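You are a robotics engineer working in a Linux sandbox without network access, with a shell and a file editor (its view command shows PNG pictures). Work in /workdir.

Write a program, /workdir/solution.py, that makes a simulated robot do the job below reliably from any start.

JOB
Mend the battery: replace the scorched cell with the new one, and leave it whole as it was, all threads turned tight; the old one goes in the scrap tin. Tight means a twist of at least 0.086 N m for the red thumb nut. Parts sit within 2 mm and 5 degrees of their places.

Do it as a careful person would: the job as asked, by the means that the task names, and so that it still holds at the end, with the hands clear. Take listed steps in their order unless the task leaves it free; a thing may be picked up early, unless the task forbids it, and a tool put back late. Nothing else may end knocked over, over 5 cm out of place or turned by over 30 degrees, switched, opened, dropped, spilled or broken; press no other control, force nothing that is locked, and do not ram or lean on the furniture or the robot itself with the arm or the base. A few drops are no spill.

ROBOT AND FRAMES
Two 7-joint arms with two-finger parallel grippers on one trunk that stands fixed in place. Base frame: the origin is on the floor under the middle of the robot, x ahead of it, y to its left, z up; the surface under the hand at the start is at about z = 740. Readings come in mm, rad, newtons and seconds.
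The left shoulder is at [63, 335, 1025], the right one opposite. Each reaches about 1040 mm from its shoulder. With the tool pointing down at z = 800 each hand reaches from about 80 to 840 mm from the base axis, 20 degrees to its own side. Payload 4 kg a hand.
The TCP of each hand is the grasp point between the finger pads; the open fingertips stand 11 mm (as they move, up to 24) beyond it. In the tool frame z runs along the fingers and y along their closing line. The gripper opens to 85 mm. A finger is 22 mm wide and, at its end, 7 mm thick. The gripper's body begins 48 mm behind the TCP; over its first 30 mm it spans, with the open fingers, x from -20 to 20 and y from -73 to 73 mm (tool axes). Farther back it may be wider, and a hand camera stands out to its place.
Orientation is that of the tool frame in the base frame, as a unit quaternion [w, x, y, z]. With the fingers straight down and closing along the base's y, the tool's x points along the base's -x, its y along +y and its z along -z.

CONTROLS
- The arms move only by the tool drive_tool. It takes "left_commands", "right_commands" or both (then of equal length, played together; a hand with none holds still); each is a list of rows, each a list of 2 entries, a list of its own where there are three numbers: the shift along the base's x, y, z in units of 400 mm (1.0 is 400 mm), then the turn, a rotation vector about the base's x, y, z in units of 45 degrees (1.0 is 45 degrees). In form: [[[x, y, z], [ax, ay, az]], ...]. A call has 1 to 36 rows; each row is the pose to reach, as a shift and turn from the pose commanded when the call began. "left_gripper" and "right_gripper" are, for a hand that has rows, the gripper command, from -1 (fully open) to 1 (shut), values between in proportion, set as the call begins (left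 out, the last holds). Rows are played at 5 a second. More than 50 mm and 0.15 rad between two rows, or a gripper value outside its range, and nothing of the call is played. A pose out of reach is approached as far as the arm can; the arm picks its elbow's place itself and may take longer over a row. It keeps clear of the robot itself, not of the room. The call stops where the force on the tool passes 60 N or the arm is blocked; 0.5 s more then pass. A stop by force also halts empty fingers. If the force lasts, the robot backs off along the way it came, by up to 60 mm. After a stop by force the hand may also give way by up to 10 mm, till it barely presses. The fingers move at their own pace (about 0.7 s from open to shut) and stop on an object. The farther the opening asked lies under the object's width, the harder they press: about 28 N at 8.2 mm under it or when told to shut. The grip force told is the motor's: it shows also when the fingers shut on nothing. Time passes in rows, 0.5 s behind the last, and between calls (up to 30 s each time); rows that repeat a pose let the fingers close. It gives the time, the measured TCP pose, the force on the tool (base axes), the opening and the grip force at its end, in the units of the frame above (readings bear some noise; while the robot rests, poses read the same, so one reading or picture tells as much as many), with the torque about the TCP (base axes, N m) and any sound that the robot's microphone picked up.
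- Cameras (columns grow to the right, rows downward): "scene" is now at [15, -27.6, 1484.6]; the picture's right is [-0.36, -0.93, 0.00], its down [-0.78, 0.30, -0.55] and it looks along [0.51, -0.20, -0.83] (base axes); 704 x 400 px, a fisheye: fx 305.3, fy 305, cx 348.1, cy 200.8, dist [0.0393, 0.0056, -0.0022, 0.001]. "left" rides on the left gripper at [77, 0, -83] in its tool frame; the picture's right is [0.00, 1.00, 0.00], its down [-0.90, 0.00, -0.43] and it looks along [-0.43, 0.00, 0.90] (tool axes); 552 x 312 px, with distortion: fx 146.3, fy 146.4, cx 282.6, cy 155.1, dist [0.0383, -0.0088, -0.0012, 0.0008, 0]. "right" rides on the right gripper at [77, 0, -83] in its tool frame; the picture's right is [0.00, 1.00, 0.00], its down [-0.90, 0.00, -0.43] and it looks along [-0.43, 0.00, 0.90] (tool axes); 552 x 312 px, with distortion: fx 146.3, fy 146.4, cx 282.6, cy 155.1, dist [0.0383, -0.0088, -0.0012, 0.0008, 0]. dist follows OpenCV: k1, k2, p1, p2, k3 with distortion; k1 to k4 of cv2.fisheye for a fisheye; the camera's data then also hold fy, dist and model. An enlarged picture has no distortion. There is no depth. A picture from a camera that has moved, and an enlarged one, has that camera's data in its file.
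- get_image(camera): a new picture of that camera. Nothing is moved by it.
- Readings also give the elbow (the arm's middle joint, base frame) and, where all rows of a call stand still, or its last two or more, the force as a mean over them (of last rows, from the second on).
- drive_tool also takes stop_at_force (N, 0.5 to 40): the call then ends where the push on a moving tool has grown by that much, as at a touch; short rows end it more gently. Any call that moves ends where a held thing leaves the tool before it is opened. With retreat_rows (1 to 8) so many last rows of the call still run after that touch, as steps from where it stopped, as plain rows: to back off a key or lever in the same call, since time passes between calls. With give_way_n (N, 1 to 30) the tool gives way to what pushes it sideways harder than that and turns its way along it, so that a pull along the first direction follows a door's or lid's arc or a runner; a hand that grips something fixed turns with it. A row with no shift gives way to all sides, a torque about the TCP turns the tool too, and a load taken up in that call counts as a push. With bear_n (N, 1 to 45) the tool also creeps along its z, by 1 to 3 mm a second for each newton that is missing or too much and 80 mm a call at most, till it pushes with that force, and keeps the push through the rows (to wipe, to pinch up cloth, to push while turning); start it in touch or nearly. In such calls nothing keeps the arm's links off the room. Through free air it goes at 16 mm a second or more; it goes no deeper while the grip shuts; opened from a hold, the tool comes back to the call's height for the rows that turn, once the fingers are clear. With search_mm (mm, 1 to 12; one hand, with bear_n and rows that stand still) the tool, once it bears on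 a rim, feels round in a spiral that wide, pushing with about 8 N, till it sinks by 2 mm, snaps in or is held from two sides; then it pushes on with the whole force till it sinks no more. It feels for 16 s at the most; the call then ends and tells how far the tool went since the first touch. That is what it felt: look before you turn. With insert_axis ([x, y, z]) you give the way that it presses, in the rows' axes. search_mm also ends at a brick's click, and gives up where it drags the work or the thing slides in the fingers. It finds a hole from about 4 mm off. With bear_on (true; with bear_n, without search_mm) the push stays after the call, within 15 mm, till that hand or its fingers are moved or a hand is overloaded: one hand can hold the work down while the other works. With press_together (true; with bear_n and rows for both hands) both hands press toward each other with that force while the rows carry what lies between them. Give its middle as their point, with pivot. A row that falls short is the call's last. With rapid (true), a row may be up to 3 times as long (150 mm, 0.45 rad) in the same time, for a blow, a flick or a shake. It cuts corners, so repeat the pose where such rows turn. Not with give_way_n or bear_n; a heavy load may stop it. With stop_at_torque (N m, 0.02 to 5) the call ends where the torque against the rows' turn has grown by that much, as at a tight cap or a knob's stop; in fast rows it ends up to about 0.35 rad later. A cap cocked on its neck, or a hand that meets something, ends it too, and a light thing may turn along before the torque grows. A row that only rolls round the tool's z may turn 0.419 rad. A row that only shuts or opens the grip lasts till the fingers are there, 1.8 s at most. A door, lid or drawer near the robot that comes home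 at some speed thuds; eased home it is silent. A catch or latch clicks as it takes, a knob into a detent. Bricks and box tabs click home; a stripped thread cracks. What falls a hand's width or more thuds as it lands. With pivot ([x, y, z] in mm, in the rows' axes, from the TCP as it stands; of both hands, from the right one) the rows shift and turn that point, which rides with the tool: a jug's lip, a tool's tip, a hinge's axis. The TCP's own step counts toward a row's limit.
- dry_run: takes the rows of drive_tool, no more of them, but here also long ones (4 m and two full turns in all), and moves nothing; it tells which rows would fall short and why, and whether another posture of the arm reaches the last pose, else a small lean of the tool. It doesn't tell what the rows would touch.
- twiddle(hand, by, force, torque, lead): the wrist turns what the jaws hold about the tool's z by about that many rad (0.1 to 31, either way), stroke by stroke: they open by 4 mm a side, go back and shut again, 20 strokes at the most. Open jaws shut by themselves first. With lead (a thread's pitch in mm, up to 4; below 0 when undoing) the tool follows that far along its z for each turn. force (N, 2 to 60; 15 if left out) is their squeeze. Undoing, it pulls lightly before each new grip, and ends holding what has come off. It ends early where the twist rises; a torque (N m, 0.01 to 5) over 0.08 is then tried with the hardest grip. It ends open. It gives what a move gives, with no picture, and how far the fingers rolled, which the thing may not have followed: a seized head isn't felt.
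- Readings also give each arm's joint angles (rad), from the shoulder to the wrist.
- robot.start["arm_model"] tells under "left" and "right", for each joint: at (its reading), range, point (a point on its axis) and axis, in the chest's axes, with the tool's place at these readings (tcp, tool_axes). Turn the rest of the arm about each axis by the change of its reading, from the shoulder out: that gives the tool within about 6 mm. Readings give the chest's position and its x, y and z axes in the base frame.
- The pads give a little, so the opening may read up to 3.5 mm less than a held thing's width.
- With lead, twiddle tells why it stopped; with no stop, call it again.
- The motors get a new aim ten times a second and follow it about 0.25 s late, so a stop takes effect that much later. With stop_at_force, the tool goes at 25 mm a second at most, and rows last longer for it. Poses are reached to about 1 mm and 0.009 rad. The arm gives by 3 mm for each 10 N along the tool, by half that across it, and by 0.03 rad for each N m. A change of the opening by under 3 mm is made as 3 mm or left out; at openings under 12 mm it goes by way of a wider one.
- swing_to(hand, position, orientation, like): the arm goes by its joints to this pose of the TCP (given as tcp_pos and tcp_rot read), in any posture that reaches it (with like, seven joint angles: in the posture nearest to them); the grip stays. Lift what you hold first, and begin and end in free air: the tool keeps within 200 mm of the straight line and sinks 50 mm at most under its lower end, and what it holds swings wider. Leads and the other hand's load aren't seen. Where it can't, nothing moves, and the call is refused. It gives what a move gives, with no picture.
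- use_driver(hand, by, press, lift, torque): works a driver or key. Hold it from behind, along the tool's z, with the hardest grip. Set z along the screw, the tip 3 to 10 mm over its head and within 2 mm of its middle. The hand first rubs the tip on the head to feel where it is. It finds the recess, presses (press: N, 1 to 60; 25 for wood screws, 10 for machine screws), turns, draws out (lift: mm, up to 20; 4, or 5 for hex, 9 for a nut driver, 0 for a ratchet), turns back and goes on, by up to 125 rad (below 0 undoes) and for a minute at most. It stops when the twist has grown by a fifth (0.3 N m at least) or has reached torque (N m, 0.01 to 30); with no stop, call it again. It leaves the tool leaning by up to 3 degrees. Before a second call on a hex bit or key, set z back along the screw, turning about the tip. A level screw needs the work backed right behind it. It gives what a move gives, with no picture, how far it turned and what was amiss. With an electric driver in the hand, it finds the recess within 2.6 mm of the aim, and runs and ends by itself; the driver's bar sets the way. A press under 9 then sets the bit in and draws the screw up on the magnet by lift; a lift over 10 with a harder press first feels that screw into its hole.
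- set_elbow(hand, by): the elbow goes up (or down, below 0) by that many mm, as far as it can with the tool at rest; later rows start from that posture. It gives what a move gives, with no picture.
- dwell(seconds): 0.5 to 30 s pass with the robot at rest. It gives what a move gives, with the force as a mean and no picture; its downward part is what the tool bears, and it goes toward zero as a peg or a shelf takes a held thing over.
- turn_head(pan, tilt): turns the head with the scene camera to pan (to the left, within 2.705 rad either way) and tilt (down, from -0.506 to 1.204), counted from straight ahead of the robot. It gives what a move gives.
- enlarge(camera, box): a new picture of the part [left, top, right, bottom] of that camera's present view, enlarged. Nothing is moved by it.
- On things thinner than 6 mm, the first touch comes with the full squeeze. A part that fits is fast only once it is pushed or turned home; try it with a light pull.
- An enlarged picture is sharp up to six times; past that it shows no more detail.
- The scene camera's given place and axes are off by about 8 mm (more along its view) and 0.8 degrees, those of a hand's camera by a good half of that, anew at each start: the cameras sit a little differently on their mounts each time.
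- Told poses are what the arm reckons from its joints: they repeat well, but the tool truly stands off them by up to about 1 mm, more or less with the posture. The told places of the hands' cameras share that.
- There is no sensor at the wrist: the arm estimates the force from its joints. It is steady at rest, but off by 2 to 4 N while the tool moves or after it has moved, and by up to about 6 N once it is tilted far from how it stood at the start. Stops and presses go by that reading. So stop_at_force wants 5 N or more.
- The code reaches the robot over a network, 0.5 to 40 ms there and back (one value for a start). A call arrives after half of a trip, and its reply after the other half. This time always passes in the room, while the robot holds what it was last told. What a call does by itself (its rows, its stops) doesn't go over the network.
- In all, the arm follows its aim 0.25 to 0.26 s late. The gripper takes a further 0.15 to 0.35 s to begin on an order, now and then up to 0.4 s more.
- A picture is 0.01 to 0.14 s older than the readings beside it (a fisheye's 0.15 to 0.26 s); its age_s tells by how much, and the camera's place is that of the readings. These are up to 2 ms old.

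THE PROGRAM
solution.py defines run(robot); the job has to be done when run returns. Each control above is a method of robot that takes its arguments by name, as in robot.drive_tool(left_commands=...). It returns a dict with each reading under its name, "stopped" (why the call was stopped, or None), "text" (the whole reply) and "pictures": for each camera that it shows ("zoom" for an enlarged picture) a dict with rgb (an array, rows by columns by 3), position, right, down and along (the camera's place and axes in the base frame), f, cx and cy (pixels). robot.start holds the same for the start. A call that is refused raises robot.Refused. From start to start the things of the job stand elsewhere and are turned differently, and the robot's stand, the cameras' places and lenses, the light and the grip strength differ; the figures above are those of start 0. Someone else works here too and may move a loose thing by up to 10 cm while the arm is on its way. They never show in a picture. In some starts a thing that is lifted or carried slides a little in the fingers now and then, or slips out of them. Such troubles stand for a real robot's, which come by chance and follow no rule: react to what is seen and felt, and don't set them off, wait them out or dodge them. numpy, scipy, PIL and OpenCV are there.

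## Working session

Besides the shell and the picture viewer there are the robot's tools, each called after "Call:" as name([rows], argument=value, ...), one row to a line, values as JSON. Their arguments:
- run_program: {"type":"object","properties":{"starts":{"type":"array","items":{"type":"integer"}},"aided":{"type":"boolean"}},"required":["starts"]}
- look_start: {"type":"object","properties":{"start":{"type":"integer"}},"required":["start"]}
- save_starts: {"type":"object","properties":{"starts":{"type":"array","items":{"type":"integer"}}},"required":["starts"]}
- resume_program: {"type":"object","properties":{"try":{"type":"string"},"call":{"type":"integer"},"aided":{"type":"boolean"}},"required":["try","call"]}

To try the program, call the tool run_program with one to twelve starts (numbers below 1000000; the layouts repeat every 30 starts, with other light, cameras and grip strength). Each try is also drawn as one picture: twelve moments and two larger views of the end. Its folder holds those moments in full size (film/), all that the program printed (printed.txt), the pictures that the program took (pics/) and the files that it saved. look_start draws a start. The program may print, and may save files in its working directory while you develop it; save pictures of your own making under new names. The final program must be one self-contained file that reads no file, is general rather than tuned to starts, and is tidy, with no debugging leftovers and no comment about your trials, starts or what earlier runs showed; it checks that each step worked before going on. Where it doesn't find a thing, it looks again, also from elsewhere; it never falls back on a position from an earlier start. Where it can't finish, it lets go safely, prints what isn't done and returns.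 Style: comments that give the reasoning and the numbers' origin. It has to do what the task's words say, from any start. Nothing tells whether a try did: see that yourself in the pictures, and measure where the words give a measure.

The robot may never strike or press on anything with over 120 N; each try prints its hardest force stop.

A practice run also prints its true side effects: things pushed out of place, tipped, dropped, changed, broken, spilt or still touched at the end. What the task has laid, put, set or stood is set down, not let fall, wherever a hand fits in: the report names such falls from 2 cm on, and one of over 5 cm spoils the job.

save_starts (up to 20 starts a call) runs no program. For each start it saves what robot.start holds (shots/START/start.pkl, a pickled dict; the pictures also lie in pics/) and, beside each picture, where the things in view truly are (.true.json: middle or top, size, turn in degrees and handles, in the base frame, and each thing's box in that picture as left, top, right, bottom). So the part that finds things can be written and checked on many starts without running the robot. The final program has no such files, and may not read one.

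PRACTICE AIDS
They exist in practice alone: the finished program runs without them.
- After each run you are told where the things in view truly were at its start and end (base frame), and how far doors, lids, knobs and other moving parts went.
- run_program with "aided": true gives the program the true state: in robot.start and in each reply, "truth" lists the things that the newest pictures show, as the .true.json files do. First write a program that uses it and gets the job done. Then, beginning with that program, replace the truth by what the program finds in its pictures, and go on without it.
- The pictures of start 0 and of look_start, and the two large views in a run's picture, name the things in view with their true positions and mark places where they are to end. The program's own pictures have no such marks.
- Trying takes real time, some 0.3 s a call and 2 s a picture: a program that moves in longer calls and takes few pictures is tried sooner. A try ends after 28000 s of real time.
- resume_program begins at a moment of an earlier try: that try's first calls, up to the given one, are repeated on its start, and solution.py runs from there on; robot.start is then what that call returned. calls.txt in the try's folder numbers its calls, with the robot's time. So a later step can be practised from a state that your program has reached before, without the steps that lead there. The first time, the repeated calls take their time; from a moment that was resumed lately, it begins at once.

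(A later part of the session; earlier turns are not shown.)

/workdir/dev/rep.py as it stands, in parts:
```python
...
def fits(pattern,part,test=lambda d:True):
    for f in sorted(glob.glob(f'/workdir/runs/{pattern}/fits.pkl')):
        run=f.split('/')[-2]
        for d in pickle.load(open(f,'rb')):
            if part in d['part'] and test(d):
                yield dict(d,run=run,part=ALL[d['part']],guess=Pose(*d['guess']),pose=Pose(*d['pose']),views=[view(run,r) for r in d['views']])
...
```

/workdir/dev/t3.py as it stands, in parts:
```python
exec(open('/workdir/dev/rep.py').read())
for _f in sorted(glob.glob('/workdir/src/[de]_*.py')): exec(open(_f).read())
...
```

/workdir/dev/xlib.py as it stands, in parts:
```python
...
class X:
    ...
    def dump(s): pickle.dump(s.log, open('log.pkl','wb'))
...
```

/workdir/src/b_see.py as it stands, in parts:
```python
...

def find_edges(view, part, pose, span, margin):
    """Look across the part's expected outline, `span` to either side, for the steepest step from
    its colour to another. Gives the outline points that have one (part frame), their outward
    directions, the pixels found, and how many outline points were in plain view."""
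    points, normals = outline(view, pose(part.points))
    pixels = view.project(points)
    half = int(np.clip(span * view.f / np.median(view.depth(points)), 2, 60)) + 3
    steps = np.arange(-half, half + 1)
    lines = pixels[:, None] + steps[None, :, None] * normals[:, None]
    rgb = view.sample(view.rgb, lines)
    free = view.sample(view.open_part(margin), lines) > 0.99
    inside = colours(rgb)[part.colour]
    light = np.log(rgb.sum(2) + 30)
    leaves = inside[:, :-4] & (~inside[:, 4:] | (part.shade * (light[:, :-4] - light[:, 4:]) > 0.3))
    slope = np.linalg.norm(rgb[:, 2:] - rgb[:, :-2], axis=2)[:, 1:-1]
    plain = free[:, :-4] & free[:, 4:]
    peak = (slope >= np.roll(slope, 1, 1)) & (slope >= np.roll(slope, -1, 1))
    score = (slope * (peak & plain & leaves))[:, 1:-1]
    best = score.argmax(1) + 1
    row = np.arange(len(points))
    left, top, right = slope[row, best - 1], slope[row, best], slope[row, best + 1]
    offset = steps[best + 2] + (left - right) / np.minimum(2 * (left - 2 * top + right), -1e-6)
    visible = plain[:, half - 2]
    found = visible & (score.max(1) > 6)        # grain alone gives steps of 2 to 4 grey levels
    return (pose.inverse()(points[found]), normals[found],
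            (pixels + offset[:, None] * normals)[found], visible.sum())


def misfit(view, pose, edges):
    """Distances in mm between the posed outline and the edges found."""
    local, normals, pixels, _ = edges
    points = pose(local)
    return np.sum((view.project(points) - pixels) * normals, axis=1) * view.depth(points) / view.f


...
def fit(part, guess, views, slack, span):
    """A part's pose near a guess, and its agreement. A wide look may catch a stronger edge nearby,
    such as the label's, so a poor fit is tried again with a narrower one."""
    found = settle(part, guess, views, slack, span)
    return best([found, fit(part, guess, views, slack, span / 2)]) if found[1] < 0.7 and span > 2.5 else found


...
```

```bash
cd /workdir && cat src/f_steps.py
```

```text
# ---------------------------------------------------------------- the job

LEANING = (0.76, 0.82, -0.19, 1.68, 1.04, -0.38, -0.57)     # the left arm's posture at the case, elbow up
RIM = (73.5, 40.5)  # the middle of the case's walls, from its centre
MISSES = ((0, 0), (0, 0), (1, 0), (-1, 0), (0, 1), (0, -1))         # offsets for a part that won't go over a stud


class Job(Hands):
    """The steps of the repair. Each can be run again after a Trouble and goes on from what is."""

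    def __init__(self, robot):
        super().__init__(robot)
        self.refused = robot.Refused
        self.bracing = None         # the left hand's way back, while it holds the case
        self.rest_joints = self.left.joints

    def begin(self):
        """Find the closed case, and learn from it how the camera truly sits on the hand."""
        self.left.go(LEFT_REST)
        self.rest_joints = self.left.joints
        self.right.go(hand_down(450, -450, 1020, self.right.pose.yaw))
        self.survey()
        for guess in self.bench.search(LID, RIM_Z, {})[:1 + self.attempt]:
            views = []
            for ahead, z, yaw in ((0, 930, 90), (0, 845, 180), (55, 845, 90), (-55, 845, 90), (0, 845, 0)):
                self.right.go(hand_down(guess.at[0] + ahead, guess.at[1], z, yaw))
                self.mind_elbow()
                views.append(self.look(guess(LID.points), 30))
                if len(views) == 1:
                    guess, quality = fit(LID, guess, views, FLAT, 14)
                    if quality < 0.2:
                        break
            else:
                mount, lid, error = fit_mount(views, guess)
                if error < 0.3 and min(agreement(LID, lid, [view]) for view in views) > 0.4:
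                    self.eye.mount = mount
                    self.things[CASE] = lid.raised(BOARD_Z - RIM_Z)
                    return
        raise Trouble("the closed case was not found")

    def take_stock(self):
        """Nothing is opened before all that the job needs is found, and known as in the way."""
        self.survey()
        self.find(TIN)
        self.find(NEW_CELL)

    # ------------------------------------------------ nuts

    def sweep(self, nut):
        """The range of the wrist for a stroke: up to a half turn, in which the camera stays clear."""
        heights = self.bench.heights({})
        clear = {angle for angle in range(-150, 161, 10)
                 if headroom(heights, wound(nut, LID_TOP_Z + NUTS[0].grip, angle), 30) > 0}
        for span in (180, 150, 120, 90, 60, 30):
            for low in sorted(clear, key=lambda angle: abs(angle + span / 2 + 20)):
                if clear.issuperset(range(low, low + span + 1, 10)):
                    return low, low + span
        raise Trouble("there is no room to turn the nut")

    def saw_on_stud(self, part, pose):
        """Move the case to where a nut or its stud was seen. Dragged by one end, it turns about the other."""
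        case, stud = self.things[CASE], STUDS[NUTS.index(part)]
        turn = np.degrees(case.inverse()(pose.at)[1] / (2 * stud))
        self.things[CASE] = Pose.flat(*pose.at[:2], BOARD_Z, case.yaw + turn) * Pose.flat(-stud, 0, 0, 0)

    def centre_on(self, part, angle, home):
        """Set the open fingers round a nut on its stud. Off its middle they drag the loose case a
        little with each stroke, so they are set a trifle toward where it stood at first (`home`)."""
        nut = self.seat(part)
        tool = wound(nut, nut.at[2] + part.grip, angle)
        if apart(tool, self.right.pose) > 4 or self.right.pose.at[2] > tool.at[2] + 4:
            self.reach_down(tool, 32)
        else:
            if self.right.opening < 28:
                self.right.fingers(32)
            if abs(self.right.turn_to(tool)) > 5:
                self.right.roll(self.right.turn_to(tool))
        nut, quality = fit(part, nut, [self.eye.look(nut(part.points), 8)], FLAT, 4)
        if quality < 0.4 or apart(nut, tool) > 5:
            raise Trouble(f"the {part.name} is not between the fingers")
        self.saw_on_stud(part, nut)
        self.right.move(wound(nut.shifted(np.clip(0.1 * (home.at - nut.at), -0.5, 0.5)), tool.at[2], angle))

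    def undo(self, part, degrees):
        """Undo a nut by strokes of the wrist, that far from tight, and grip it."""
        home = self.seat(part)
        low, high = self.sweep(home)
        if self.undone[part] >= degrees:
            self.centre_on(part, high, home)
        while self.undone[part] < degrees:
            self.centre_on(part, low, home)
            self.right.fingers(12)
            if abs(self.right.opening - part.width) > 3:
                raise Trouble(f"the fingers did not close on the {part.name}")
            self.right.roll(high - low, PITCH * (high - low) / 360)
            self.undone[part] += high - low
        self.grip(part, self.seat(part), part.width)

    def thread_holds(self, part):
        """Lift the gripped nut and see what fits the picture better: a lid that has stayed, or one
        that has come along, level or tipping about the far end. If so, it is set down again."""
        self.saw_on_stud(part, self.right.pose * self.grasp)
        start, around = self.right.pose, self.seat(part)(box((-45, 45), (-45, 45), (0,)))
        lid, quality = fit(LID, self.seat(LID), [self.look(around)], FLAT, 6)
        if quality < 0.55:
            raise Trouble("the lid does not show beside the nut")
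        for height in (16, 26):         # the second only if both fit
            self.right.move(start.raised(height), stride=2)
            view, rise, stud = self.look(around), self.right.pose.at[2] - start.at[2], STUDS[NUTS.index(part)]
            tips = np.linspace(0, -np.sign(stud) * np.degrees(rise / (abs(stud) + LID.size[0] / 2)), 3)
            lifted = [lid * Pose([stud, 0, rise], about([0, 1, 0], tip)) * Pose.flat(-stud, 0, 0, 0) for tip in tips]
            stayed, *came = (agreement(LID, pose, [view], play=1) for pose in (lid, *lifted))   # the joints' play
            if min(stayed, max(came)) < 0.55:
                break
        if stayed > max(0.5, *came):
            return False
        self.right.feel(start)
        return True

    def unscrew(self, part):
        """Turn a nut off its stud and lift it."""
        nut = self.inspect(part, self.seat(part))
        if not nut:
            raise Trouble(f"the {part.name} is not on its stud")
        self.saw_on_stud(part, nut)
        for beyond in range(100, 1500, 180):
            self.undo(part, THREAD + beyond)
            if not self.thread_holds(part):
                self.fitted.discard(part)
                return self.rise()
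            self.let_go()
        raise Trouble(f"the {part.name} does not come off")

    def start_nut(self, part):
        """Set a nut on its stud and catch the thread; it is let go only once that holds."""
        self.pick_up(part)
        for miss in MISSES:
            self.find(CASE)
            self.undone[part] = THREAD
            low, high = self.sweep(self.seat(part))
            self.travel(wound(self.seat(part), SAFE_Z, high))
            self.check_grasp()
            # The lid has play on the studs, so the stud itself is the mark.
            stud = Pose.flat(*self.seat(part).at[:2], STUD_Z, 0)
            stud, quality = fit(STUD, stud, [self.look(stud(STUD.points), 8)], FLAT, 3)
            if quality > 0.5:
                self.saw_on_stud(part, stud)
            nut = Pose.flat(*self.seat(part).at + [*miss, 0], (self.right.pose * self.grasp).yaw)
            if abs(self.lower(nut, approach=4)) < 3.5:
                self.fitted.add(part)       # if anything goes wrong from here on, it must not be lifted
                self.right.roll(low - high, -1.0)
                self.undone[part] -= high - low
                if self.thread_holds(part):
                    return self.let_go()
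                self.fitted.discard(part)
        raise Trouble(f"the {part.name} does not catch its thread")

    def screw_on(self, part):
        if part in self.fitted:
            self.find(CASE)
            if not self.inspect(part, self.seat(part)):
                self.lose(part)
        if part not in self.fitted:
            self.start_nut(part)
        self.tighten(part)

    def tighten(self, part):
        """Twiddle till the twist holds twice. 0.13 and 0.16 N m are well over the 0.086 asked for,
        and under the 0.2 at which the loose case would turn along."""
        home = self.seat(part)
        low, high = self.sweep(home)
        rises = 0
        for _ in range(int(self.undone[part] / (high - low)) + 6):
            stroke = 17 if rises else high - low - 5
            self.centre_on(part, high, home)
            self.right.call("twiddle", by=float(np.radians(stroke)), lead=PITCH, torque=0.16 if rises else 0.13)
            rises = rises + 1 if "rose to the torque" in self.right.stopped else 0
            if not rises:
                self.undone[part] -= stroke
            elif rises == 2 and self.undone[part] < THREAD / 3:
                self.undone[part] = 0
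                return self.rise()
            elif rises == 2:
                self.unscrew(part)
                raise Trouble(f"the {part.name} binds before it is down")
        raise Trouble(f"the {part.name} does not get tight")

    # ------------------------------------------------ lid and bar

    def take_off(self, part):
        """Take a nut, the lid or the bar off the case and park it on the board."""
        if part not in self.fitted:
            return
        self.survey()
        self.find(CASE)
        place = self.parking(part)
        if part in NUTS:
            self.unscrew(part)
        else:
            self.pick(part, self.seat(part))
        self.put_down(place)

    def put_on(self, part):
        """Lower the bar or the lid over the studs; only with both in their holes does it get down."""
        if part in self.fitted:
            return
        self.pick_up(part)
        for miss in MISSES:
            self.find(CASE)
            seat = self.seat(part)
            self.travel(part.hand(seat))
            self.check_grasp()
            # With one hole over its stud it would tip, and be too high by half the stud.
            stud = STUD_Z - seat.at[2]
            if abs(self.lower(seat * Pose.flat(*miss, 0, 0), approach=stud + 3)) < stud / 3:
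                self.let_go()
                self.fitted.add(part)
                return self.rise()
        raise Trouble(f"the {part.name} does not go over the studs")

    # ------------------------------------------------ cells

    def find_slot(self):
        """The scorched cell is the one that is not blue; the new one has to lie the same way round."""
        case, view = self.find(CASE), self.close_views[0]
        slots = [Pose.flat(along, 0, CELL_Z - BOARD_Z, 90) for along in SLOTS]
        blue = [colours(view.along_top(case * slot, -18, 18))["blue"].mean() for slot in slots]
        if np.sum(np.array(blue) > 0.4) != len(SLOTS) - 1:
            raise Trouble("it is not plain which cell is scorched")
        self.slot = case.inverse() * view.red_end_first(case * slots[np.argmin(blue)])

    def holds(self):
        """Poses and openings for the left hand, best first. A fingertip lies on each of two rims at
        the case's left end, across it or across a corner; the hand leans far out, to leave the
        room above to the right hand."""
        case, heights = self.things[CASE], self.bench.heights({})
        along = min(-42, self.slot.at[0] - 22)
        holds = []
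        for skew in (-60, -45, -30, -12, 12, 30, 45, 60):
            sine, cosine, side = abs(np.sin(np.radians(skew))), np.cos(np.radians(skew)), np.sign(skew)
            chord = min(2 * RIM[1] / cosine, (RIM[0] + along) / sine)
            middle = case([along - sine * chord / 2, side * (cosine * chord / 2 - RIM[1]), RIM_Z - BOARD_Z])
            opening, heading = chord - 4.4, case.yaw + 180 + skew       # the pads' middles over the rims
            for lean in (55, 65, 45):
                axes = hand_down(0, 0, 0, heading).axes @ about([0, 1, 0], lean)
                tool = Pose(middle + axes @ [11, 0, 2 - tip_reach(opening)], axes)
                # With the elbow up, the hand can come from headings up to 130.
                cost = abs(heading - 105) + abs(skew) / 2 + abs(lean - 55) + 3 * max(heading - 125, 0)
                cost += 3 * max(30 - spare_reach("left", tool), 0) + 10 * max(5 - headroom(heights, tool, opening), 0)
                holds.append((cost, len(holds), tool, opening))
        return [hold[2:] for hold in sorted(holds)]

    def brace(self):
        """The clips hold a cell harder than the case weighs, so the left hand bears on the case."""
        for tool, opening in self.holds()[self.attempt:]:
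            try:
                self.left.swing(tool.shifted(40 * UP - 60 * tool.axes[:, 2]), like=LEANING)
                break
            except self.refused:
                continue
        else:
            raise Trouble("the left hand cannot get to the case")
        self.bracing = self.left.pose
        self.left.go(tool.raised(12), opening)
        if self.left.feel(tool.raised(-12)) or abs(self.left.pose.at[2] - tool.at[2] - 1) > 4:
            raise Trouble("the left hand did not find the case's rim")
        self.left.move(self.left.pose.raised(-8))       # the arm gives, and so bears on with about 9 N

    def unbrace(self):
        if self.bracing:
            self.left.move(self.left.pose.raised(24))
            self.left.move(self.bracing.raised(30))
            self.left.swing(LEFT_REST, like=self.rest_joints)
            self.bracing = None

    def pull_out(self, part, high=0.0):
        """Take a cell out of the slot, where it lies that much too high."""
        self.travel(Pose([*self.seat(part).at[:2], SAFE_Z + 25], self.cell_hand().axes), 27)
        self.brace()
        case, quality = fit(CASE, self.things[CASE], [self.look(self.things[CASE](CASE.points), 10)], FLAT, 8)
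        if quality > 0.5:
            self.things[CASE] = case
        self.pick(part, self.seat(part).raised(high), self.cell_hand().raised(high))
        self.unbrace()

    def lies_in_tin(self):
        """Whether the scorched cell's red cap shows inside the tin."""
        tin = self.find(TIN)
        rgb, seen = from_above(self.close_views, BOARD_Z + 15)
        inside = seen & (outside_by(GRID, tin, TIN.size - 8) == 0)
        return np.sum(colours(rgb)["red"] & inside) * CELL_MM ** 2 > 40      # the cap shows 10 by 18

    def scrap_old_cell(self):
        if OLD_CELL in self.fitted:
            self.find(TIN)
            self.find_slot()
            self.pull_out(OLD_CELL)
        elif self.lies_in_tin():
            return
        else:
            self.pick_up(OLD_CELL, self.attempt - 1)
        tin, heights = self.find(TIN), self.bench.heights({})
        place = max((tin * Pose.flat(0, 0, 4 - OLD_CELL.foot, turn) for turn in (0, 180)),      # its floor is 4 up
                    key=lambda pose: 10 * min(headroom(heights, pose * self.grasp.inverse(), 27), 0)
                    - abs(wind(pose * self.grasp.inverse())) / 100)
        if self.lower(place, approach=8) > 15:      # on the rim it would be 18; less is a slide in the fingers
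            raise Trouble("the scorched cell did not get to the tin's floor")
        self.let_go()
        self.things[OLD_CELL] = place
        if not self.lies_in_tin():
            raise Trouble("the scorched cell is not in the tin")

    def cell_hand(self):
        """The tool at the slot, the way round that suits the wrist."""
        return min((OLD_CELL.hand(self.seat(OLD_CELL) * turn) for turn in (Pose.flat(0, 0, 0, 0), HALF_TURN)),
                   key=lambda tool: abs(wind(tool)))

    def fit_new_cell(self):
        if NEW_CELL not in self.fitted:
            self.survey()
            self.pick_up(NEW_CELL, self.attempt)
            if abs(self.grasp.axes[0, 0]) < 0.9 or abs(self.grasp.at[0]) > 8 \
                    or abs(wind(self.seat(NEW_CELL) * self.grasp.inverse())) > 150:
                self.put_down(self.parking(NEW_CELL, self.grasp))       # this grip would not do in the case
                self.pick_up(NEW_CELL)
            self.travel(self.seat(NEW_CELL) * self.grasp.inverse())
            self.find(CASE)
            # The clips snap at 10 N. On the case's wall it would be 27 too high; less may be a slide.
            if not -4 < self.lower(self.seat(NEW_CELL), approach=22, guard=22) < 15:
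                raise Trouble("the new cell does not go into its clips")
            self.let_go()
            self.fitted.add(NEW_CELL)
        high = self.press_home()
        if high > 2.5:
            self.find(CASE)
            self.pull_out(NEW_CELL, high)
            raise Trouble("the new cell does not sit in its clips")
        if high < -2.5:
            self.lose(NEW_CELL)
            raise Trouble("the new cell is not in the slot")

    def press_home(self):
        """Press on the new cell at both clips with the shut fingertips; gives how much too high it is."""
        self.rise()
        heights = []
        for along in (-14, 14, -14):        # the first place again, for a cell that rocks
            tool = self.cell_hand().shifted(along * self.seat(NEW_CELL).axes[:, 0])
            tool.at[2] = CELL_Z + NEW_CELL.top + tip_reach(0)
            self.right.go(tool.raised(25), 0)
            self.right.feel(tool.raised(-14), guard=18)
            heights.append(self.right.pose.at[2] - tool.at[2])
            self.right.go(tool.raised(25))
        return max(heights[1:], key=abs)

    # ------------------------------------------------ when a step goes wrong, and the end

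    def note_fall(self):
        """What has slipped out is looked for under the hand. A cell that falls over its slot is
        caught by the clips, and is pulled or pressed from there."""
        part, pose = self.held, self.right.pose * self.grasp
        self.held = self.grasp = None
        if part in CELLS and apart(pose, self.seat(part)) < 6:
            self.fitted.add(part)
            return
        level = self.seat(part).at[2] + 3 if self.over_case(pose) else BOARD_Z - part.foot
        self.lose(part)
        self.things[part] = Pose.flat(*pose.at[:2], level, pose.yaw)

    def fetch(self, part):
        """Take up a fallen part. A nut that sits on its stud may be in the thread; it is tried with a
        pull first, since at the very mouth of the thread it would jam if it were turned back."""
        self.survey()
        if part in NUTS and apart(self.find(part), self.seat(part)) < 2.5:
            self.forget(part)
            self.fitted.add(part)
            self.undone[part] = THREAD + 100
            self.unscrew(part)
        else:
            self.pick_up(part, self.attempt - 1)

    def free_hands(self):
        """Take both hands off the work, and park what is held or has fallen. A fallen cell is left
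        to its own step, which takes it however it lies."""
        if self.held and not self.right.holds:
            self.note_fall()
        if self.held in self.fitted:
            self.let_go()
        if not self.held and self.right.pose.at[2] < SAFE_Z - 3:
            self.right.fingers(max(self.right.opening, 27))
        self.rise()
        self.unbrace()
        for part in self.astray - set(CELLS):
            self.fetch(part)
        if self.held:
            self.put_down(self.parking(self.held, self.grasp))

    def finish(self):
        place = self.bench.board if self.bench else self.right.pose
        self.travel(hand_down(*place.at[:2], 1020, 90), 85)

    def steps(self):
        return ([("find the battery", self.begin), ("find the tin and the new cell", self.take_stock)]
                + [(f"take off the {part.name}", partial(self.take_off, part)) for part in (*NUTS, LID, BAR)]
                + [("put the scorched cell in the tin", self.scrap_old_cell), ("fit the new cell", self.fit_new_cell)]
                + [(f"put on the {part.name}", partial(self.put_on, part)) for part in (BAR, LID)]
                + [(f"screw on the {part.name}", partial(self.screw_on, part)) for part in NUTS]
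                + [("take the hands clear", self.finish)])

    def carry_out(self, name, step):
        """Try a step till it works. A picture that shows nothing of use ends in a ValueError."""
        for self.attempt in range(ATTEMPTS):
            try:
                self.free_hands()
                step()
                return True
            except (Trouble, self.refused, ValueError) as trouble:
                print(f"{name}: {trouble}")
        return False


def run(robot):
    job = Job(robot)
    steps = job.steps()
    while steps and job.carry_out(*steps[0]):
        steps.pop(0)
    if steps:
        job.astray.clear()
        job.carry_out("let go", job.finish)
        print("Not done:", "; ".join(name for name, _ in steps))
    else:
        print("The battery is mended.")
```

```bash
cd /workdir && cat dev/ed.py && cat dev/build.py && cat dev/wrap.py && cat dev/rep.py && cat dev/tr.sh && ls runs 2>/dev/null | tail -5; ls
```

```text
A,B,C,D,E,F,W='src/a_head.py','src/b_see.py','src/c_map.py','src/d_arm.py','src/e_job.py','src/f_steps.py','dev/wrap.py'
def sub(f,a,b,n=1):
    s=open(f).read(); assert s.count(a)>=1,(f,a); assert n==0 or s.count(a)==n,(f,a,s.count(a)); open(f,'w').write(s.replace(a,b))
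def span(f,a,b,new):
    s=open(f).read(); i=s.index(a); j=s.index(b,i) if b else len(s); open(f,'w').write(s[:i]+new+s[j:])
import sys, glob, pickle
# build.py [clean | dev [until] | resume RUN STEP [count]]
src=''.join(open(f).read().rstrip('\n')+'\n\n' for f in sorted(glob.glob('/workdir/src/*.py'))).rstrip('\n')+'\n'
mode=sys.argv[1]
if mode!='clean':
    res,until=None,99
    if mode=='dev' and len(sys.argv)>2: until=int(sys.argv[2])
    if mode=='resume':
        res=pickle.load(open(f'/workdir/runs/{sys.argv[2]}/state{sys.argv[3]}.pkl','rb')); print('call',res['call'])
        if len(sys.argv)>4: until=int(sys.argv[4])
    src+=f'\nRESUME={res!r}\nUNTIL={until}\n'+open('/workdir/dev/wrap.py').read()
open('/workdir/solution.py','w').write(src); compile(src,'s','exec')

# ================================================================ development logging only
import pickle as _pk, time as _time, traceback as _tb
np.set_printoptions(precision=1, suppress=True, linewidth=200)
_LOG = open('log.txt', 'w', buffering=1)
def _log(*a): print(*a, file=_LOG)
_S = dict(n=RESUME['call'] if RESUME else 0, truth={}, fits=[], t=0, seen={})
_ALL = {p.name: p for p in (BOARD, CASE, STUD, TIN, LID, BAR, *NUTS, *CELLS)}
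_TRUE = {'case': 'battery case', 'lid': 'battery case lid', 'clamp bar': 'white clamp bar', 'scrap tin': 'scrap tin', 'new cell': 'cell',
         'scorched cell': 'scorched cell', 'left nut': 'red thumb nut', 'right nut': 'red thumb nut', 'board': 'green kit board'}
def _P(p): return '%.1f %.1f %.1f y%.1f t%.1f' % (*p.at, p.yaw, p.tilt)
class _Proxy:
    def __init__(s, r): s._r = r; s.start = r.start; s.Refused = r.Refused
    def __getattr__(s, name):
        def call(**kw):
            _S['n'] += 1
            try: r = getattr(s._r, name)(**kw)
            except s.Refused as e:
                _log('!!!! REFUSED', _S['n'], name, e); _S['n'] -= 1; raise
            if r.get('truth'):
                _S['truth'] = [t for t in r['truth'] if 'centre' in t and t['name'] in _TRUE.values()]
                _log('     T', '; '.join('%s %d %d %d y%d t%d' % (t['name'].split()[-1] if t['name'] != 'scorched cell' else 'old', *t['centre'], t['yaw'], t['tilt']) for t in _S['truth'] if 'board' not in t['name']))
            if 'right_tcp_pos' in r:
                h = kw.get('hand') or ('left' if 'left_commands' in kw else 'right')
                p = Pose(r[h + '_tcp_pos'], Rotation.from_quat(np.roll(r[h + '_tcp_rot'], -1)).as_matrix())
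                extra = [l[:110] for l in r['text'].split('\n') if not l.startswith(('left_', 'right_', 'chest', 'head', 'time', 'right joints', 'left joints', 'stopped'))]
                _S['t'] = r['time']
                _log('%4d' % _S['n'], '%.0fs' % r['time'], h[0], name[:5], _P(p), 'w%.1f' % r[h + '_grip_width'], 'F', np.array(r[h + '_wrist_force']), 'j7 %.0f' % np.degrees(r[h + '_joint angles'][6]),
                     'ey %.0f' % r[h + '_elbow'][1], 'g%s' % kw['stop_at_force'] if 'stop_at_force' in kw else '', ('STOP ' + r['stopped'].replace('the force on the tool changed by as much as was asked', 'force')[:100]) if r['stopped'] else '', extra or '')
            return r
        return call
_look0 = Eye.look
def _look(self, *a, **k):
    v = _look0(self, *a, **k); v.call = _S['n']; v.mount0 = self.mount; return v
Eye.look = _look
_fit0 = fit
def fit(part, guess, views, slack, span):
    _S['deep'] = _S.get('deep', 0) + 1
    try: pose, q = _fit0(part, guess, views, slack, span)
    finally: _S['deep'] -= 1
    if _S['deep']: return pose, q
    d = guess.inverse() * pose
    _log('     fit', part.name, [v.call for v in views], _P(pose), 'd', d.at, 'q%.2f' % q)
    _S['fits'].append(dict(part=part.name, guess=(guess.at, guess.axes), pose=(pose.at, pose.axes), q=q, slack=slack, span=span,
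                           views=[(v.call, v.tool.at, v.tool.axes, v.opening, v.mount0, v.hiding) for v in views]))
    return pose, q
_ff0 = fit_fallen
def fit_fallen(part, guess, views):
    pose, q = _ff0(part, guess, views); _log('     fit', part.name, [v.call for v in views], _P(pose), 'fallen', 'q%.2f' % q); return pose, q
_fm0 = fit_mount
def fit_mount(views, lid):
    m, l, e = _fm0(views, lid); _log('     mount', m[:3], np.degrees(m[3:]), _P(l), 'err %.2f' % e, ['%.2f' % agreement(LID, l, [v]) for v in views]); return m, l, e
_ag0 = agreement
def agreement(part, pose, views, play=0.0):
    q = _ag0(part, pose, views, play)
    if play: _log('     agree %.2f' % q)
    return q
def _trace(cls, name):
    f = getattr(cls, name)
    def g(self, *a, **k):
        _log('  >', name, *[x.name if isinstance(x, Part) else _P(x) if isinstance(x, Pose) else x for x in a])
        try: r = f(self, *a, **k)
        except Trouble as e:
            if not hasattr(e, 'told'): e.told = 1; _log('!!!! TROUBLE', _S['n'], name, e)
            raise
        if r is not None: _log('  <', name, _P(r) if isinstance(r, Pose) else r)
        if name == 'pick' and getattr(self, 'probe', None): _log('     PROBE', *self.probe); self.probe = None
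        if name == 'lower': _log('     off', (self.right.pose * self.grasp).at - a[0].at)
        if name == 'check_grasp': _log('     grasp', self.grasp.at, np.degrees(Rotation.from_matrix(self.grasp.axes @ np.diag([1, -1, -1.])).as_rotvec()))
        return r
    setattr(cls, name, g)
for _n in 'survey find check_grasp pick lower parking put_down'.split(): _trace(Hands, _n)
for _n in 'undo unscrew thread_holds start_nut tighten find_slot brace lies_in_tin note_fall press_home'.split(): _trace(Job, _n)
_steps0 = Job.steps
def _steps(self):
    out = []
    for i, (name, step) in enumerate(_steps0(self)):
        def g(i=i, name=name, step=step):
            attempt = self.attempt
            _log('====', i, name, 'attempt', attempt, 'call', _S['n'], 't', _S['t'])
            if not attempt:
                L = lambda p: (p.at.tolist(), p.axes.tolist())
                _pk.dump(dict(step=i, call=_S['n'], things={p.name: L(q) for p, q in self.things.items()}, fitted=[p.name for p in self.fitted],
                              slot=self.slot and L(self.slot), mount=self.eye.mount.tolist()), open('state%d.pkl' % i, 'wb'))
            try: step()
            except Trouble as e:
                if not hasattr(e, 'told'): _log('!!!! TROUBLE', _S['n'], name, e)
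                raise
            finally: _pk.dump(_S['fits'], open('fits.pkl', 'wb'))
        out.append((name, g))
    if RESUME:
        self.things = {_ALL[n]: Pose(*q) for n, q in RESUME['things'].items()}; self.fitted = {_ALL[n] for n in RESUME['fitted']}
        self.slot = RESUME['slot'] and Pose(*RESUME['slot']); self.eye.mount = np.array(RESUME['mount']); self.survey()
        out = out[RESUME['step']:]
    return out[:UNTIL]
Job.steps = _steps
_run0 = run
def run(robot):
    try: _run0(_Proxy(robot))
    except Exception:
        _log(_tb.format_exc()); raise
    finally: _pk.dump(_S['fits'], open('fits.pkl', 'wb'))

def force_slips(*plan):
    """plan: (part name, nth grip of it, mode, value): 'lift' mm over the grip height, or 'carry' share of the first long level move"""
    plan = list(plan); grips = {}; st = {}
    grip0, move0 = Hands.grip, Arm.move
    def grip(self, part, pose, width):
        grip0(self, part, pose, width); grips[part.name] = grips.get(part.name, 0) + 1
        st.clear()
        for p in plan:
            if p[0] == part.name and p[1] == grips[part.name]: st.update(p=p, z=self.right.pose.at[2])
    def move(self, goal, opening=None, stride=35.0, **o):
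        if st and self.side == 'right' and self.holds:
            _, _, mode, v = st['p']; at = None
            if mode == 'lift' and goal.at[2] > st['z'] + v - 0.5: at = Pose([*goal.at[:2], st['z'] + v], goal.axes)
            if mode == 'carry' and apart(goal, self.pose) > 40:
                w = self.way(goal, 5); at = w[min(int(v * len(w)), len(w) - 1)]
            if at:
                st.clear(); move0(self, at, None, stride, **o); _log('#### FORCED SLIP', _S['n'])
                w = self.opening; self.fingers(w + 4); self.fingers(0)
                raise Trouble("it slipped out of the fingers (forced)")
        move0(self, goal, opening, stride, **o)
    Hands.grip, Arm.move = grip, move

def slip_plans(*plans):
    """the plan is chosen by the start's head pan"""
    global run
    run1 = run
    def run(robot):
        k = int(abs(robot.start['right_tcp_pos'][0]) * 10 + abs(robot.start['right_tcp_pos'][1]) * 10) % len(plans)
        print('plan', k, plans[k]); force_slips(*plans[k]); run1(robot)
import pickle, sys, time, glob, json, re, os
for _f in sorted(glob.glob('/workdir/src/[a-c]_*.py')): exec(open(_f).read())
np.set_printoptions(precision=2,suppress=True,linewidth=200)
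ALL={p.name:p for p in (BOARD,CASE,STUD,TIN,LID,BAR,*NUTS,*CELLS)}
_M={}
def picfile(run,call):
    if run not in _M:
        calls=[int(l.split()[0]) for l in open(f'/workdir/runs/{run}/calls.txt') if l.split() and l.split()[-1] in('enlarge','get_image')]
        files=sorted((f for f in glob.glob(f'/workdir/runs/{run}/pics/*.png') if not os.path.basename(f).startswith('000')),key=lambda f:int(os.path.basename(f).split('_')[0]))
        _M[run]=dict(zip(calls[::-1],files[::-1]))
    return _M[run][call]
def view(run,rec):
    call,at,axes,opening,mount,hiding=rec
    f=picfile(run,call); p=json.load(open(f[:-3]+'json')); p['rgb']=cv2.imread(f)[:,:,::-1]
    v=View(p,Pose(at,axes),opening,mount); v.hiding=hiding; v.call=call; return v
def fits(pattern,part,test=lambda d:True):
    for f in sorted(glob.glob(f'/workdir/runs/{pattern}/fits.pkl')):
        run=f.split('/')[-2]
        for d in pickle.load(open(f,'rb')):
            if part in d['part'] and test(d):
                yield dict(d,run=run,part=ALL[d['part']],guess=Pose(*d['guess']),pose=Pose(*d['pose']),views=[view(run,r) for r in d['views']])
def draw(v,items,text='',margin=1.5):
    im=v.rgb[:,:,::-1].clip(0,255).astype(np.uint8).copy()
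    m=v.open_part(margin); cs,_=cv2.findContours((m<.5).astype(np.uint8),cv2.RETR_LIST,cv2.CHAIN_APPROX_NONE); cv2.drawContours(im,cs,-1,(255,0,255),1)
    for part,pose in items:
        e=find_edges(v,part,pose,1.2,margin)
        for u in v.project(outline(v,pose(part.points))[0]): cv2.circle(im,tuple(int(a) for a in u.round()),1,(255,255,0),-1)
        for u in e[2]: cv2.circle(im,tuple(int(a) for a in u.round()),1,(0,255,255),-1)
    cv2.putText(im,text,(3,16),cv2.FONT_HERSHEY_SIMPLEX,0.55,(0,255,255),1)
    return im
def mont(ims,cols,scale=1,out='/workdir/v/a.png'):
    ims=[cv2.resize(cv2.resize(i,(552,312)),None,fx=scale,fy=scale,interpolation=cv2.INTER_AREA) for i in ims]
    while len(ims)%cols: ims.append(np.zeros_like(ims[0]))
    cv2.imwrite(out,np.vstack([np.hstack(ims[i:i+cols]) for i in range(0,len(ims),cols)]))
def show(F,cols=3,scale=0.85):
    mont([draw(d['views'][0],[(d['part'],d['pose'])],'%s %d q%.2f'%(d['run'],d['views'][0].call,d['q'])) for d in F],cols,scale)
_T={}
def truth(run,call,name,near=None):
    """latest truth entry logged up to the picture's call"""
    if run not in _T:
        rows=[];T=None;n=0
        for l in open(f'/workdir/runs/{run}/log.txt'):
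            if l.startswith('     T '): rows.append([None,[e.split() for e in l[7:].strip().split('; ') if e]])
            m=re.match(r' *(\d+) \d+s ',l) or re.match(r' +fit .*?\[(?:\d+, )*(\d+)\]',l)
            if m:
                for r in rows[::-1]:
                    if r[0] is not None: break
                    r[0]=int(m.group(1))
        _T[run]=rows
    best=None
    for n,es in _T[run]:
        if n is None or n>call: break
        c=[np.array([float(e[1]),float(e[2]),float(e[3]),float(e[4][1:]),float(e[5][1:])]) for e in es if e[0]==name]
        if c: best=min(c,key=lambda a:0 if near is None else np.linalg.norm(a[:2]-near[:2]))
    return best
def view_at(run,call):
    """a view rebuilt from the log alone"""
    f=picfile(run,call); p=json.load(open(f[:-3]+'json')); p['rgb']=cv2.imread(f)[:,:,::-1]
    cam=Pose(p['position'],np.array([p[k] for k in('right','down','along')]).T)
    st=pickle.load(open(sorted(glob.glob(f'/workdir/runs/{run}/state*.pkl'),key=os.path.getmtime)[-1],'rb'))
    if not np.any(st['mount']): st=pickle.load(open(f'/workdir/runs/{run}/state2.pkl','rb'))
    p0=json.load(open(f'/workdir/runs/{run}/pics/000_right.json')); w=85
    a=np.radians(25.6); 
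    for l in open(f'/workdir/runs/{run}/log.txt'):
        m=re.match(r' *(\d+) \d+s r \w+ (\S+) (\S+) (\S+) y(\S+) .* w(\S+) F',l)
        if m and int(m.group(1))<call: x,y,z,yaw,w=map(float,m.groups()[1:])
    v=View(p,hand_down(x,y,z,yaw),w,np.array(st['mount'])); v.call=call; return v
def logged(pattern,test):
    for f in sorted(glob.glob(f'/workdir/runs/{pattern}/log.txt')):
        run=f.split('/')[-2]; prev=None
        for l in open(f):
            m=re.match(r' +fit (.*?) \[(.*?)\] (\S+) (\S+) (\S+) y(\S+) t(\S+) .* q(\S+)',l)
            if m:
                d=dict(run=run,part=ALL[m.group(1)],calls=eval('['+m.group(2)+']'),pose=Pose.flat(*map(float,m.groups()[2:6])),tilt=float(m.group(7)),q=float(m.group(8)),prev=prev)
                prev=dict(d,prev=None)
                if test(d): yield d
SHORT={'left nut':'nut','right nut':'nut','clamp bar':'bar','scrap tin':'tin','new cell':'cell','scorched cell':'old','lid':'lid','case':'case'}
#!/bin/bash
# tr.sh run n-th-trouble before after   (T=regex keeps those truth entries)
f=/tmp/log_$1.txt
python3 - "$1" "$T" > $f <<'P'
import sys,re
last=None
for l in open(f'/workdir/runs/{sys.argv[1]}/log.txt'):
    l=l.rstrip()
    if l.startswith('     T '):
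        if not sys.argv[2]: continue
        e='; '.join(x for x in l[7:].split('; ') if re.match(sys.argv[2],x))
        if e and e!=last: print('     T',e)
        last=e; continue
    l=re.sub(r'stopped in row \d+ \(\w+ hand\): ','',l); l=re.sub(r'; the commanded pose[^\[]*','',l); l=re.sub(r'\["left joints allow.*','',l); l=l.replace(' drive ',' ')
    print(re.sub(r' +',' ',l))
P
if [[ "$2" =~ ^[0-9]+$ ]]; then l=$(grep -n '!!!!' $f | sed -n "${2}p" | cut -d: -f1); else l=$(grep -n -- "$2" $f | sed -n "${N:-1}p" | cut -d: -f1); fi
sed -n "$((l>${3:-12}?l-${3:-12}:1)),$((l+${4:-0}))p" $f | cut -c1-${W:-150}
031_start91
031_start92
031_start93
031_start97
031_start99
dev
pics
runs
shots
solution.py
src
start0
v
```

```bash
cd /workdir && cp -r src dev/src_031 && cat > dev/shade.py <<'EOF'
exec(open('/workdir/dev/rep.py').read())
from multiprocessing import Pool
import inspect as _i
src=open('/workdir/src/b_see.py').read()
i=src.index('def find_edges'); j=src.index('def misfit')
code=src[i:j]
def setstep(s): exec(code.replace('> 0.3))','> %g))'%s),globals())
def job(run):
    out=[]
    for nm in ('lid','bar','stud'):
      for d in fits(run,nm):
        r=[]
        for s in (0.3,0.2,0.12):
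            setstep(s)
            p,q=fit(d['part'],d['guess'],d['views'],d['slack'],d['span'])
            r.append((q,p.at,p.yaw))
        out.append((run,nm,d['views'][0].call,d['span'],d['slack'][2],r))
    return out
runs=[f.split('/')[-2] for f in sorted(glob.glob('/workdir/runs/03[01]*/fits.pkl'))]
with Pool(8) as P: R=sum(P.map(job,runs),[])
pickle.dump(R,open('/tmp/shade.pkl','wb'))
for nm in ('lid','bar','stud'):
  for span in (3,4,6,8,12,14):
    S=[r for r in R if r[1]==nm and r[3]==span]
    if not S: continue
    print(nm,span,len(S))
    for k in range(3):
        q=np.array([r[5][k][0] for r in S]); dd=np.array([np.linalg.norm(r[5][k][1]-r[5][0][1]) for r in S])
        print('  ',k,'q',np.percentile(q,[0,5,25,50,100]),'d',np.percentile(dd,[50,90,100]))
EOF
nproc; time python3 dev/shade.py
```

```text
2
lid 4 34
   0 q [0.29 0.32 0.73 0.9  1.  ] d [0. 0. 0.]
   1 q [0.4  0.44 0.82 0.92 1.  ] d [0.   0.11 0.22]
   2 q [0.65 0.67 0.84 0.92 1.  ] d [0.   0.21 2.05]
lid 6 64
   0 q [0.64 0.89 0.96 0.98 1.  ] d [0. 0. 0.]
   1 q [0.61 0.89 0.97 1.   1.  ] d [0.   0.01 0.37]
   2 q [0.81 0.9  0.97 1.   1.  ] d [0.   0.02 0.54]
lid 8 17
   0 q [0.57 0.58 0.79 0.92 1.  ] d [0. 0. 0.]
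   1 q [0.57 0.58 0.79 0.94 1.  ] d [0.   0.02 0.09]
   2 q [0.57 0.58 0.79 0.94 1.  ] d [0.   0.03 0.1 ]
lid 12 235
   0 q [0.04 0.15 0.36 0.73 1.  ] d [0. 0. 0.]
   1 q [0.04 0.17 0.37 0.77 1.  ] d [ 0.01  0.46 47.81]
   2 q [0.07 0.17 0.4  0.78 1.  ] d [ 0.02  1.8  26.71]
lid 14 20
   0 q [0.4  0.42 0.5  0.59 0.86] d [0. 0. 0.]
   1 q [0.41 0.42 0.5  0.6  0.86] d [0.01 0.04 0.61]
   2 q [0.34 0.44 0.5  0.6  0.86] d [0.02 0.5  1.75]
bar 4 17
   0 q [0.82 0.86 0.96 1.   1.  ] d [0. 0. 0.]
   1 q [0.82 0.86 0.96 1.   1.  ] d [0. 0. 0.]
   2 q [0.82 0.86 0.96 1.   1.  ] d [0. 0. 0.]
bar 12 19
   0 q [0.   0.87 1.   1.   1.  ] d [0. 0. 0.]
   1 q [0.   0.87 1.   1.   1.  ] d [0. 0. 0.]
   2 q [0.   0.87 1.   1.   1.  ] d [0. 0. 0.]
stud 3 24
   0 q [0.93 0.97 0.99 1.   1.  ] d [0. 0. 0.]
   1 q [0.92 0.96 0.98 1.   1.  ] d [0.   0.01 0.01]
   2 q [0.92 0.96 0.98 1.   1.  ] d [0.   0.01 0.01]
real	0m47.969s
user	1m10.293s
sys	0m0.530s
```

```bash
cd /workdir && python3 - <<'EOF'
import pickle,numpy as np
R=pickle.load(open('/tmp/shade.pkl','rb'))
for r in R:
    if r[1]=='lid' and r[3] in(12,4) and (r[5][0][0]<0.6) and (r[0].startswith('030') or r[0].endswith('99')):
        print(r[0],r[2],r[3],['%.2f'%x[0] for x in r[5]],['%.1f'%np.linalg.norm(x[1]-r[5][0][1]) for x in r[5]])
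EOF
```

```text
030_start88 368 4 ['0.42', '0.44', '0.65'] ['0.0', '0.1', '1.2']
031_start99 416 4 ['0.31', '0.46', '0.69'] ['0.0', '0.1', '0.2']
031_start99 426 4 ['0.29', '0.40', '0.65'] ['0.0', '0.0', '2.0']
031_start99 436 4 ['0.32', '0.45', '0.68'] ['0.0', '0.1', '0.2']
031_start99 446 4 ['0.32', '0.46', '0.77'] ['0.0', '0.1', '0.1']
031_start99 456 4 ['0.36', '0.58', '0.81'] ['0.0', '0.1', '0.2']
031_start99 468 12 ['0.14', '0.16', '0.17'] ['0.0', '0.1', '0.0']
031_start99 476 12 ['0.42', '0.48', '0.49'] ['0.0', '1.3', '1.3']
031_start99 488 12 ['0.29', '0.29', '0.30'] ['0.0', '0.0', '0.1']
031_start99 495 12 ['0.36', '0.38', '0.40'] ['0.0', '0.0', '0.0']
031_start99 499 12 ['0.35', '0.38', '0.24'] ['0.0', '2.2', '1.8']
031_start99 503 12 ['0.53', '0.56', '0.56'] ['0.0', '0.0', '0.0']
031_start99 509 12 ['0.28', '0.32', '0.33'] ['0.0', '2.9', '5.6']
031_start99 521 12 ['0.10', '0.16', '0.15'] ['0.0', '4.8', '4.1']
031_start99 529 12 ['0.41', '0.49', '0.51'] ['0.0', '1.1', '1.2']
031_start99 533 12 ['0.59', '0.72', '0.77'] ['0.0', '0.1', '0.1']
031_start99 541 12 ['0.35', '0.39', '0.41'] ['0.0', '0.0', '0.0']
031_start99 545 12 ['0.38', '0.39', '0.40'] ['0.0', '0.0', '0.0']
031_start99 549 12 ['0.53', '0.57', '0.58'] ['0.0', '0.0', '0.0']
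031_start99 553 12 ['0.28', '0.28', '0.29'] ['0.0', '0.1', '0.1']
031_start99 558 12 ['0.30', '0.31', '0.41'] ['0.0', '6.6', '6.8']
031_start99 564 12 ['0.28', '0.33', '0.45'] ['0.0', '0.1', '7.7']
031_start99 570 12 ['0.29', '0.40', '0.47'] ['0.0', '8.2', '8.3']
031_start99 579 12 ['0.42', '0.46', '0.49'] ['0.0', '0.0', '1.2']
031_start99 591 12 ['0.36', '0.36', '0.35'] ['0.0', '0.0', '2.3']
031_start99 595 12 ['0.36', '0.36', '0.36'] ['0.0', '0.0', '0.0']
031_start99 599 12 ['0.35', '0.35', '0.35'] ['0.0', '0.0', '0.0']
031_start99 603 12 ['0.31', '0.31', '0.30'] ['0.0', '0.0', '6.7']
031_start99 607 12 ['0.36', '0.36', '0.36'] ['0.0', '0.0', '0.0']
031_start99 611 12 ['0.36', '0.36', '0.36'] ['0.0', '0.0', '0.0']
031_start99 615 12 ['0.06', '0.07', '0.17'] ['0.0', '1.7', '8.0']
031_start99 623 12 ['0.41', '0.46', '0.47'] ['0.0', '0.1', '1.1']
031_start99 635 12 ['0.36', '0.36', '0.37'] ['0.0', '0.0', '2.2']
031_start99 639 12 ['0.36', '0.36', '0.37'] ['0.0', '0.0', '0.0']
031_start99 643 12 ['0.36', '0.37', '0.37'] ['0.0', '0.0', '0.0']
031_start99 647 12 ['0.07', '0.08', '0.28'] ['0.0', '0.4', '6.8']
031_start99 651 12 ['0.36', '0.36', '0.36'] ['0.0', '0.0', '0.0']
031_start99 655 12 ['0.37', '0.37', '0.37'] ['0.0', '0.0', '0.0']
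031_start99 659 12 ['0.10', '0.10', '0.10'] ['0.0', '0.0', '0.0']
031_start99 663 12 ['0.35', '0.35', '0.35'] ['0.0', '0.0', '0.0']
031_start99 667 12 ['0.38', '0.38', '0.38'] ['0.0', '0.0', '0.0']
031_start99 675 12 ['0.15', '0.17', '0.17'] ['0.0', '0.0', '0.0']
031_start99 683 12 ['0.43', '0.48', '0.52'] ['0.0', '1.1', '1.1']
031_start99 695 12 ['0.29', '0.28', '0.28'] ['0.0', '0.0', '2.1']
031_start99 699 12 ['0.09', '0.19', '0.15'] ['0.0', '13.8', '7.5']
031_start99 705 12 ['0.28', '0.29', '0.33'] ['0.0', '1.3', '6.2']
031_start99 717 12 ['0.09', '0.16', '0.12'] ['0.0', '7.8', '1.3']
031_start99 725 12 ['0.42', '0.48', '0.49'] ['0.0', '1.3', '1.3']
031_start99 738 12 ['0.27', '0.29', '0.27'] ['0.0', '2.2', '0.0']
031_start99 742 12 ['0.24', '0.27', '0.12'] ['0.0', '47.8', '19.5']
031_start99 746 12 ['0.21', '0.25', '0.26'] ['0.0', '0.3', '0.5']
031_start99 750 12 ['0.27', '0.27', '0.25'] ['0.0', '0.5', '1.1']
031_start99 756 12 ['0.25', '0.29', '0.45'] ['0.0', '0.0', '5.5']
031_start99 762 12 ['0.28', '0.33', '0.45'] ['0.0', '0.1', '8.1']
031_start99 775 12 ['0.14', '0.15', '0.14'] ['0.0', '0.0', '9.6']
031_start99 783 12 ['0.40', '0.47', '0.50'] ['0.0', '1.3', '1.2']
031_start99 795 12 ['0.18', '0.28', '0.30'] ['0.0', '26.7', '26.7']
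031_start99 802 12 ['0.33', '0.33', '0.33'] ['0.0', '0.0', '0.0']
031_start99 806 12 ['0.33', '0.33', '0.33'] ['0.0', '0.0', '0.0']
031_start99 810 12 ['0.35', '0.35', '0.35'] ['0.0', '0.0', '0.0']
031_start99 816 12 ['0.08', '0.08', '0.07'] ['0.0', '1.9', '1.3']
031_start99 821 12 ['0.10', '0.10', '0.10'] ['0.0', '0.0', '0.0']
031_start99 825 12 ['0.36', '0.36', '0.36'] ['0.0', '0.0', '0.0']
031_start99 829 12 ['0.37', '0.37', '0.37'] ['0.0', '0.0', '0.0']
031_start99 837 12 ['0.35', '0.39', '0.46'] ['0.0', '0.1', '0.0']
031_start99 850 12 ['0.36', '0.36', '0.36'] ['0.0', '0.0', '0.0']
031_start99 854 12 ['0.34', '0.35', '0.35'] ['0.0', '0.0', '0.0']
031_start99 858 12 ['0.35', '0.35', '0.36'] ['0.0', '0.0', '0.0']
031_start99 862 12 ['0.04', '0.04', '0.07'] ['0.0', '12.0', '2.4']
031_start99 866 12 ['0.35', '0.35', '0.35'] ['0.0', '0.0', '0.0']
031_start99 870 12 ['0.33', '0.33', '0.33'] ['0.0', '0.0', '0.0']
031_start99 874 12 ['0.36', '0.36', '0.36'] ['0.0', '0.0', '0.0']
031_start99 882 12 ['0.42', '0.48', '0.52'] ['0.0', '1.3', '1.3']
031_start99 886 12 ['0.57', '0.68', '0.70'] ['0.0', '0.5', '0.4']
031_start99 894 12 ['0.36', '0.36', '0.36'] ['0.0', '0.0', '0.0']
031_start99 898 12 ['0.36', '0.36', '0.37'] ['0.0', '0.0', '0.0']
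031_start99 902 12 ['0.35', '0.35', '0.36'] ['0.0', '0.0', '1.8']
031_start99 906 12 ['0.33', '0.33', '0.33'] ['0.0', '0.0', '0.0']
031_start99 910 12 ['0.34', '0.34', '0.34'] ['0.0', '0.0', '0.0']
031_start99 914 12 ['0.37', '0.37', '0.37'] ['0.0', '0.0', '0.0']
031_start99 918 12 ['0.33', '0.33', '0.33'] ['0.0', '0.0', '0.0']
031_start99 922 12 ['0.35', '0.35', '0.43'] ['0.0', '0.0', '3.7']
031_start99 926 12 ['0.35', '0.36', '0.40'] ['0.0', '0.0', '0.0']
```

```bash
cd /workdir && python3 - <<'EOF'
import json,glob,numpy as np
out=[]
for s in range(30):
    fs=glob.glob(f'shots/{s}/**/*.true.json',recursive=True)
    T={}
    for f in fs:
        d=json.load(open(f))
        for t in (d if isinstance(d,list) else d.get('things',d.get('truth',[]))):
            T[t['name']]=t
    b=T.get('green kit board')
    if not b: print(s,'no',len(fs)); continue
    c=np.array(b['centre'][:2]); a=np.radians(b['yaw']); R=np.array([[np.cos(a),-np.sin(a)],[np.sin(a),np.cos(a)]])
    sz=np.array(b['size'][:2])
    l=(np.array([63,-335])-c)@R; near=np.linalg.norm(np.maximum(abs(l)-sz/2,0)); far=np.linalg.norm(abs(l)+sz/2)
    out.append((s,*c,b['yaw'],near,far))
    print(s,c,b['yaw'],sz,'%.0f %.0f'%(near,far))
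EOF
```

```text
0 no 3
1 [ 424. -421.] -102.0 [360. 300.] 221 554
2 [ 439. -479.] -91.0 [360. 300.] 228 616
3 [ 522. -506.] -92.0 [360. 300.] 315 700
4 [ 438. -475.] -92.0 [360. 300.] 230 612
5 [ 423. -471.] -94.0 [360. 300.] 219 594
6 no 3
7 [ 406. -416.] -84.0 [360. 300.] 183 566
8 [ 521. -494.] -91.0 [360. 300.] 311 695
9 [ 474. -474.] -91.0 [360. 300.] 263 644
10 [ 498. -467.] -92.0 [360. 300.] 289 660
11 [ 472. -519.] -95.0 [360. 300.] 273 660
12 [ 470. -532.] -80.0 [360. 300.] 233 682
13 [ 443. -437.] -89.0 [360. 300.] 228 602
14 no 3
15 no 3
16 [ 399. -512.] -85.0 [360. 300.] 171 607
17 [ 549. -499.] -89.0 [360. 300.] 333 725
18 [ 479. -482.] -93.0 [360. 300.] 273 649
19 [ 449. -493.] -81.0 [360. 300.] 210 643
20 [ 471. -451.] -91.0 [360. 300.] 260 630
21 [ 462. -467.] -97.0 [360. 300.] 262 620
22 [ 477. -458.] -93.0 [360. 300.] 270 635
23 [ 442. -509.] -96.0 [360. 300.] 245 629
24 [ 461. -469.] -81.0 [360. 300.] 223 643
25 no 3
26 [ 432. -410.] -93.0 [360. 300.] 222 573
27 [ 498. -537.] -94.0 [360. 300.] 298 694
28 no 3
29 [ 431. -479.] -85.0 [360. 300.] 204 617
```

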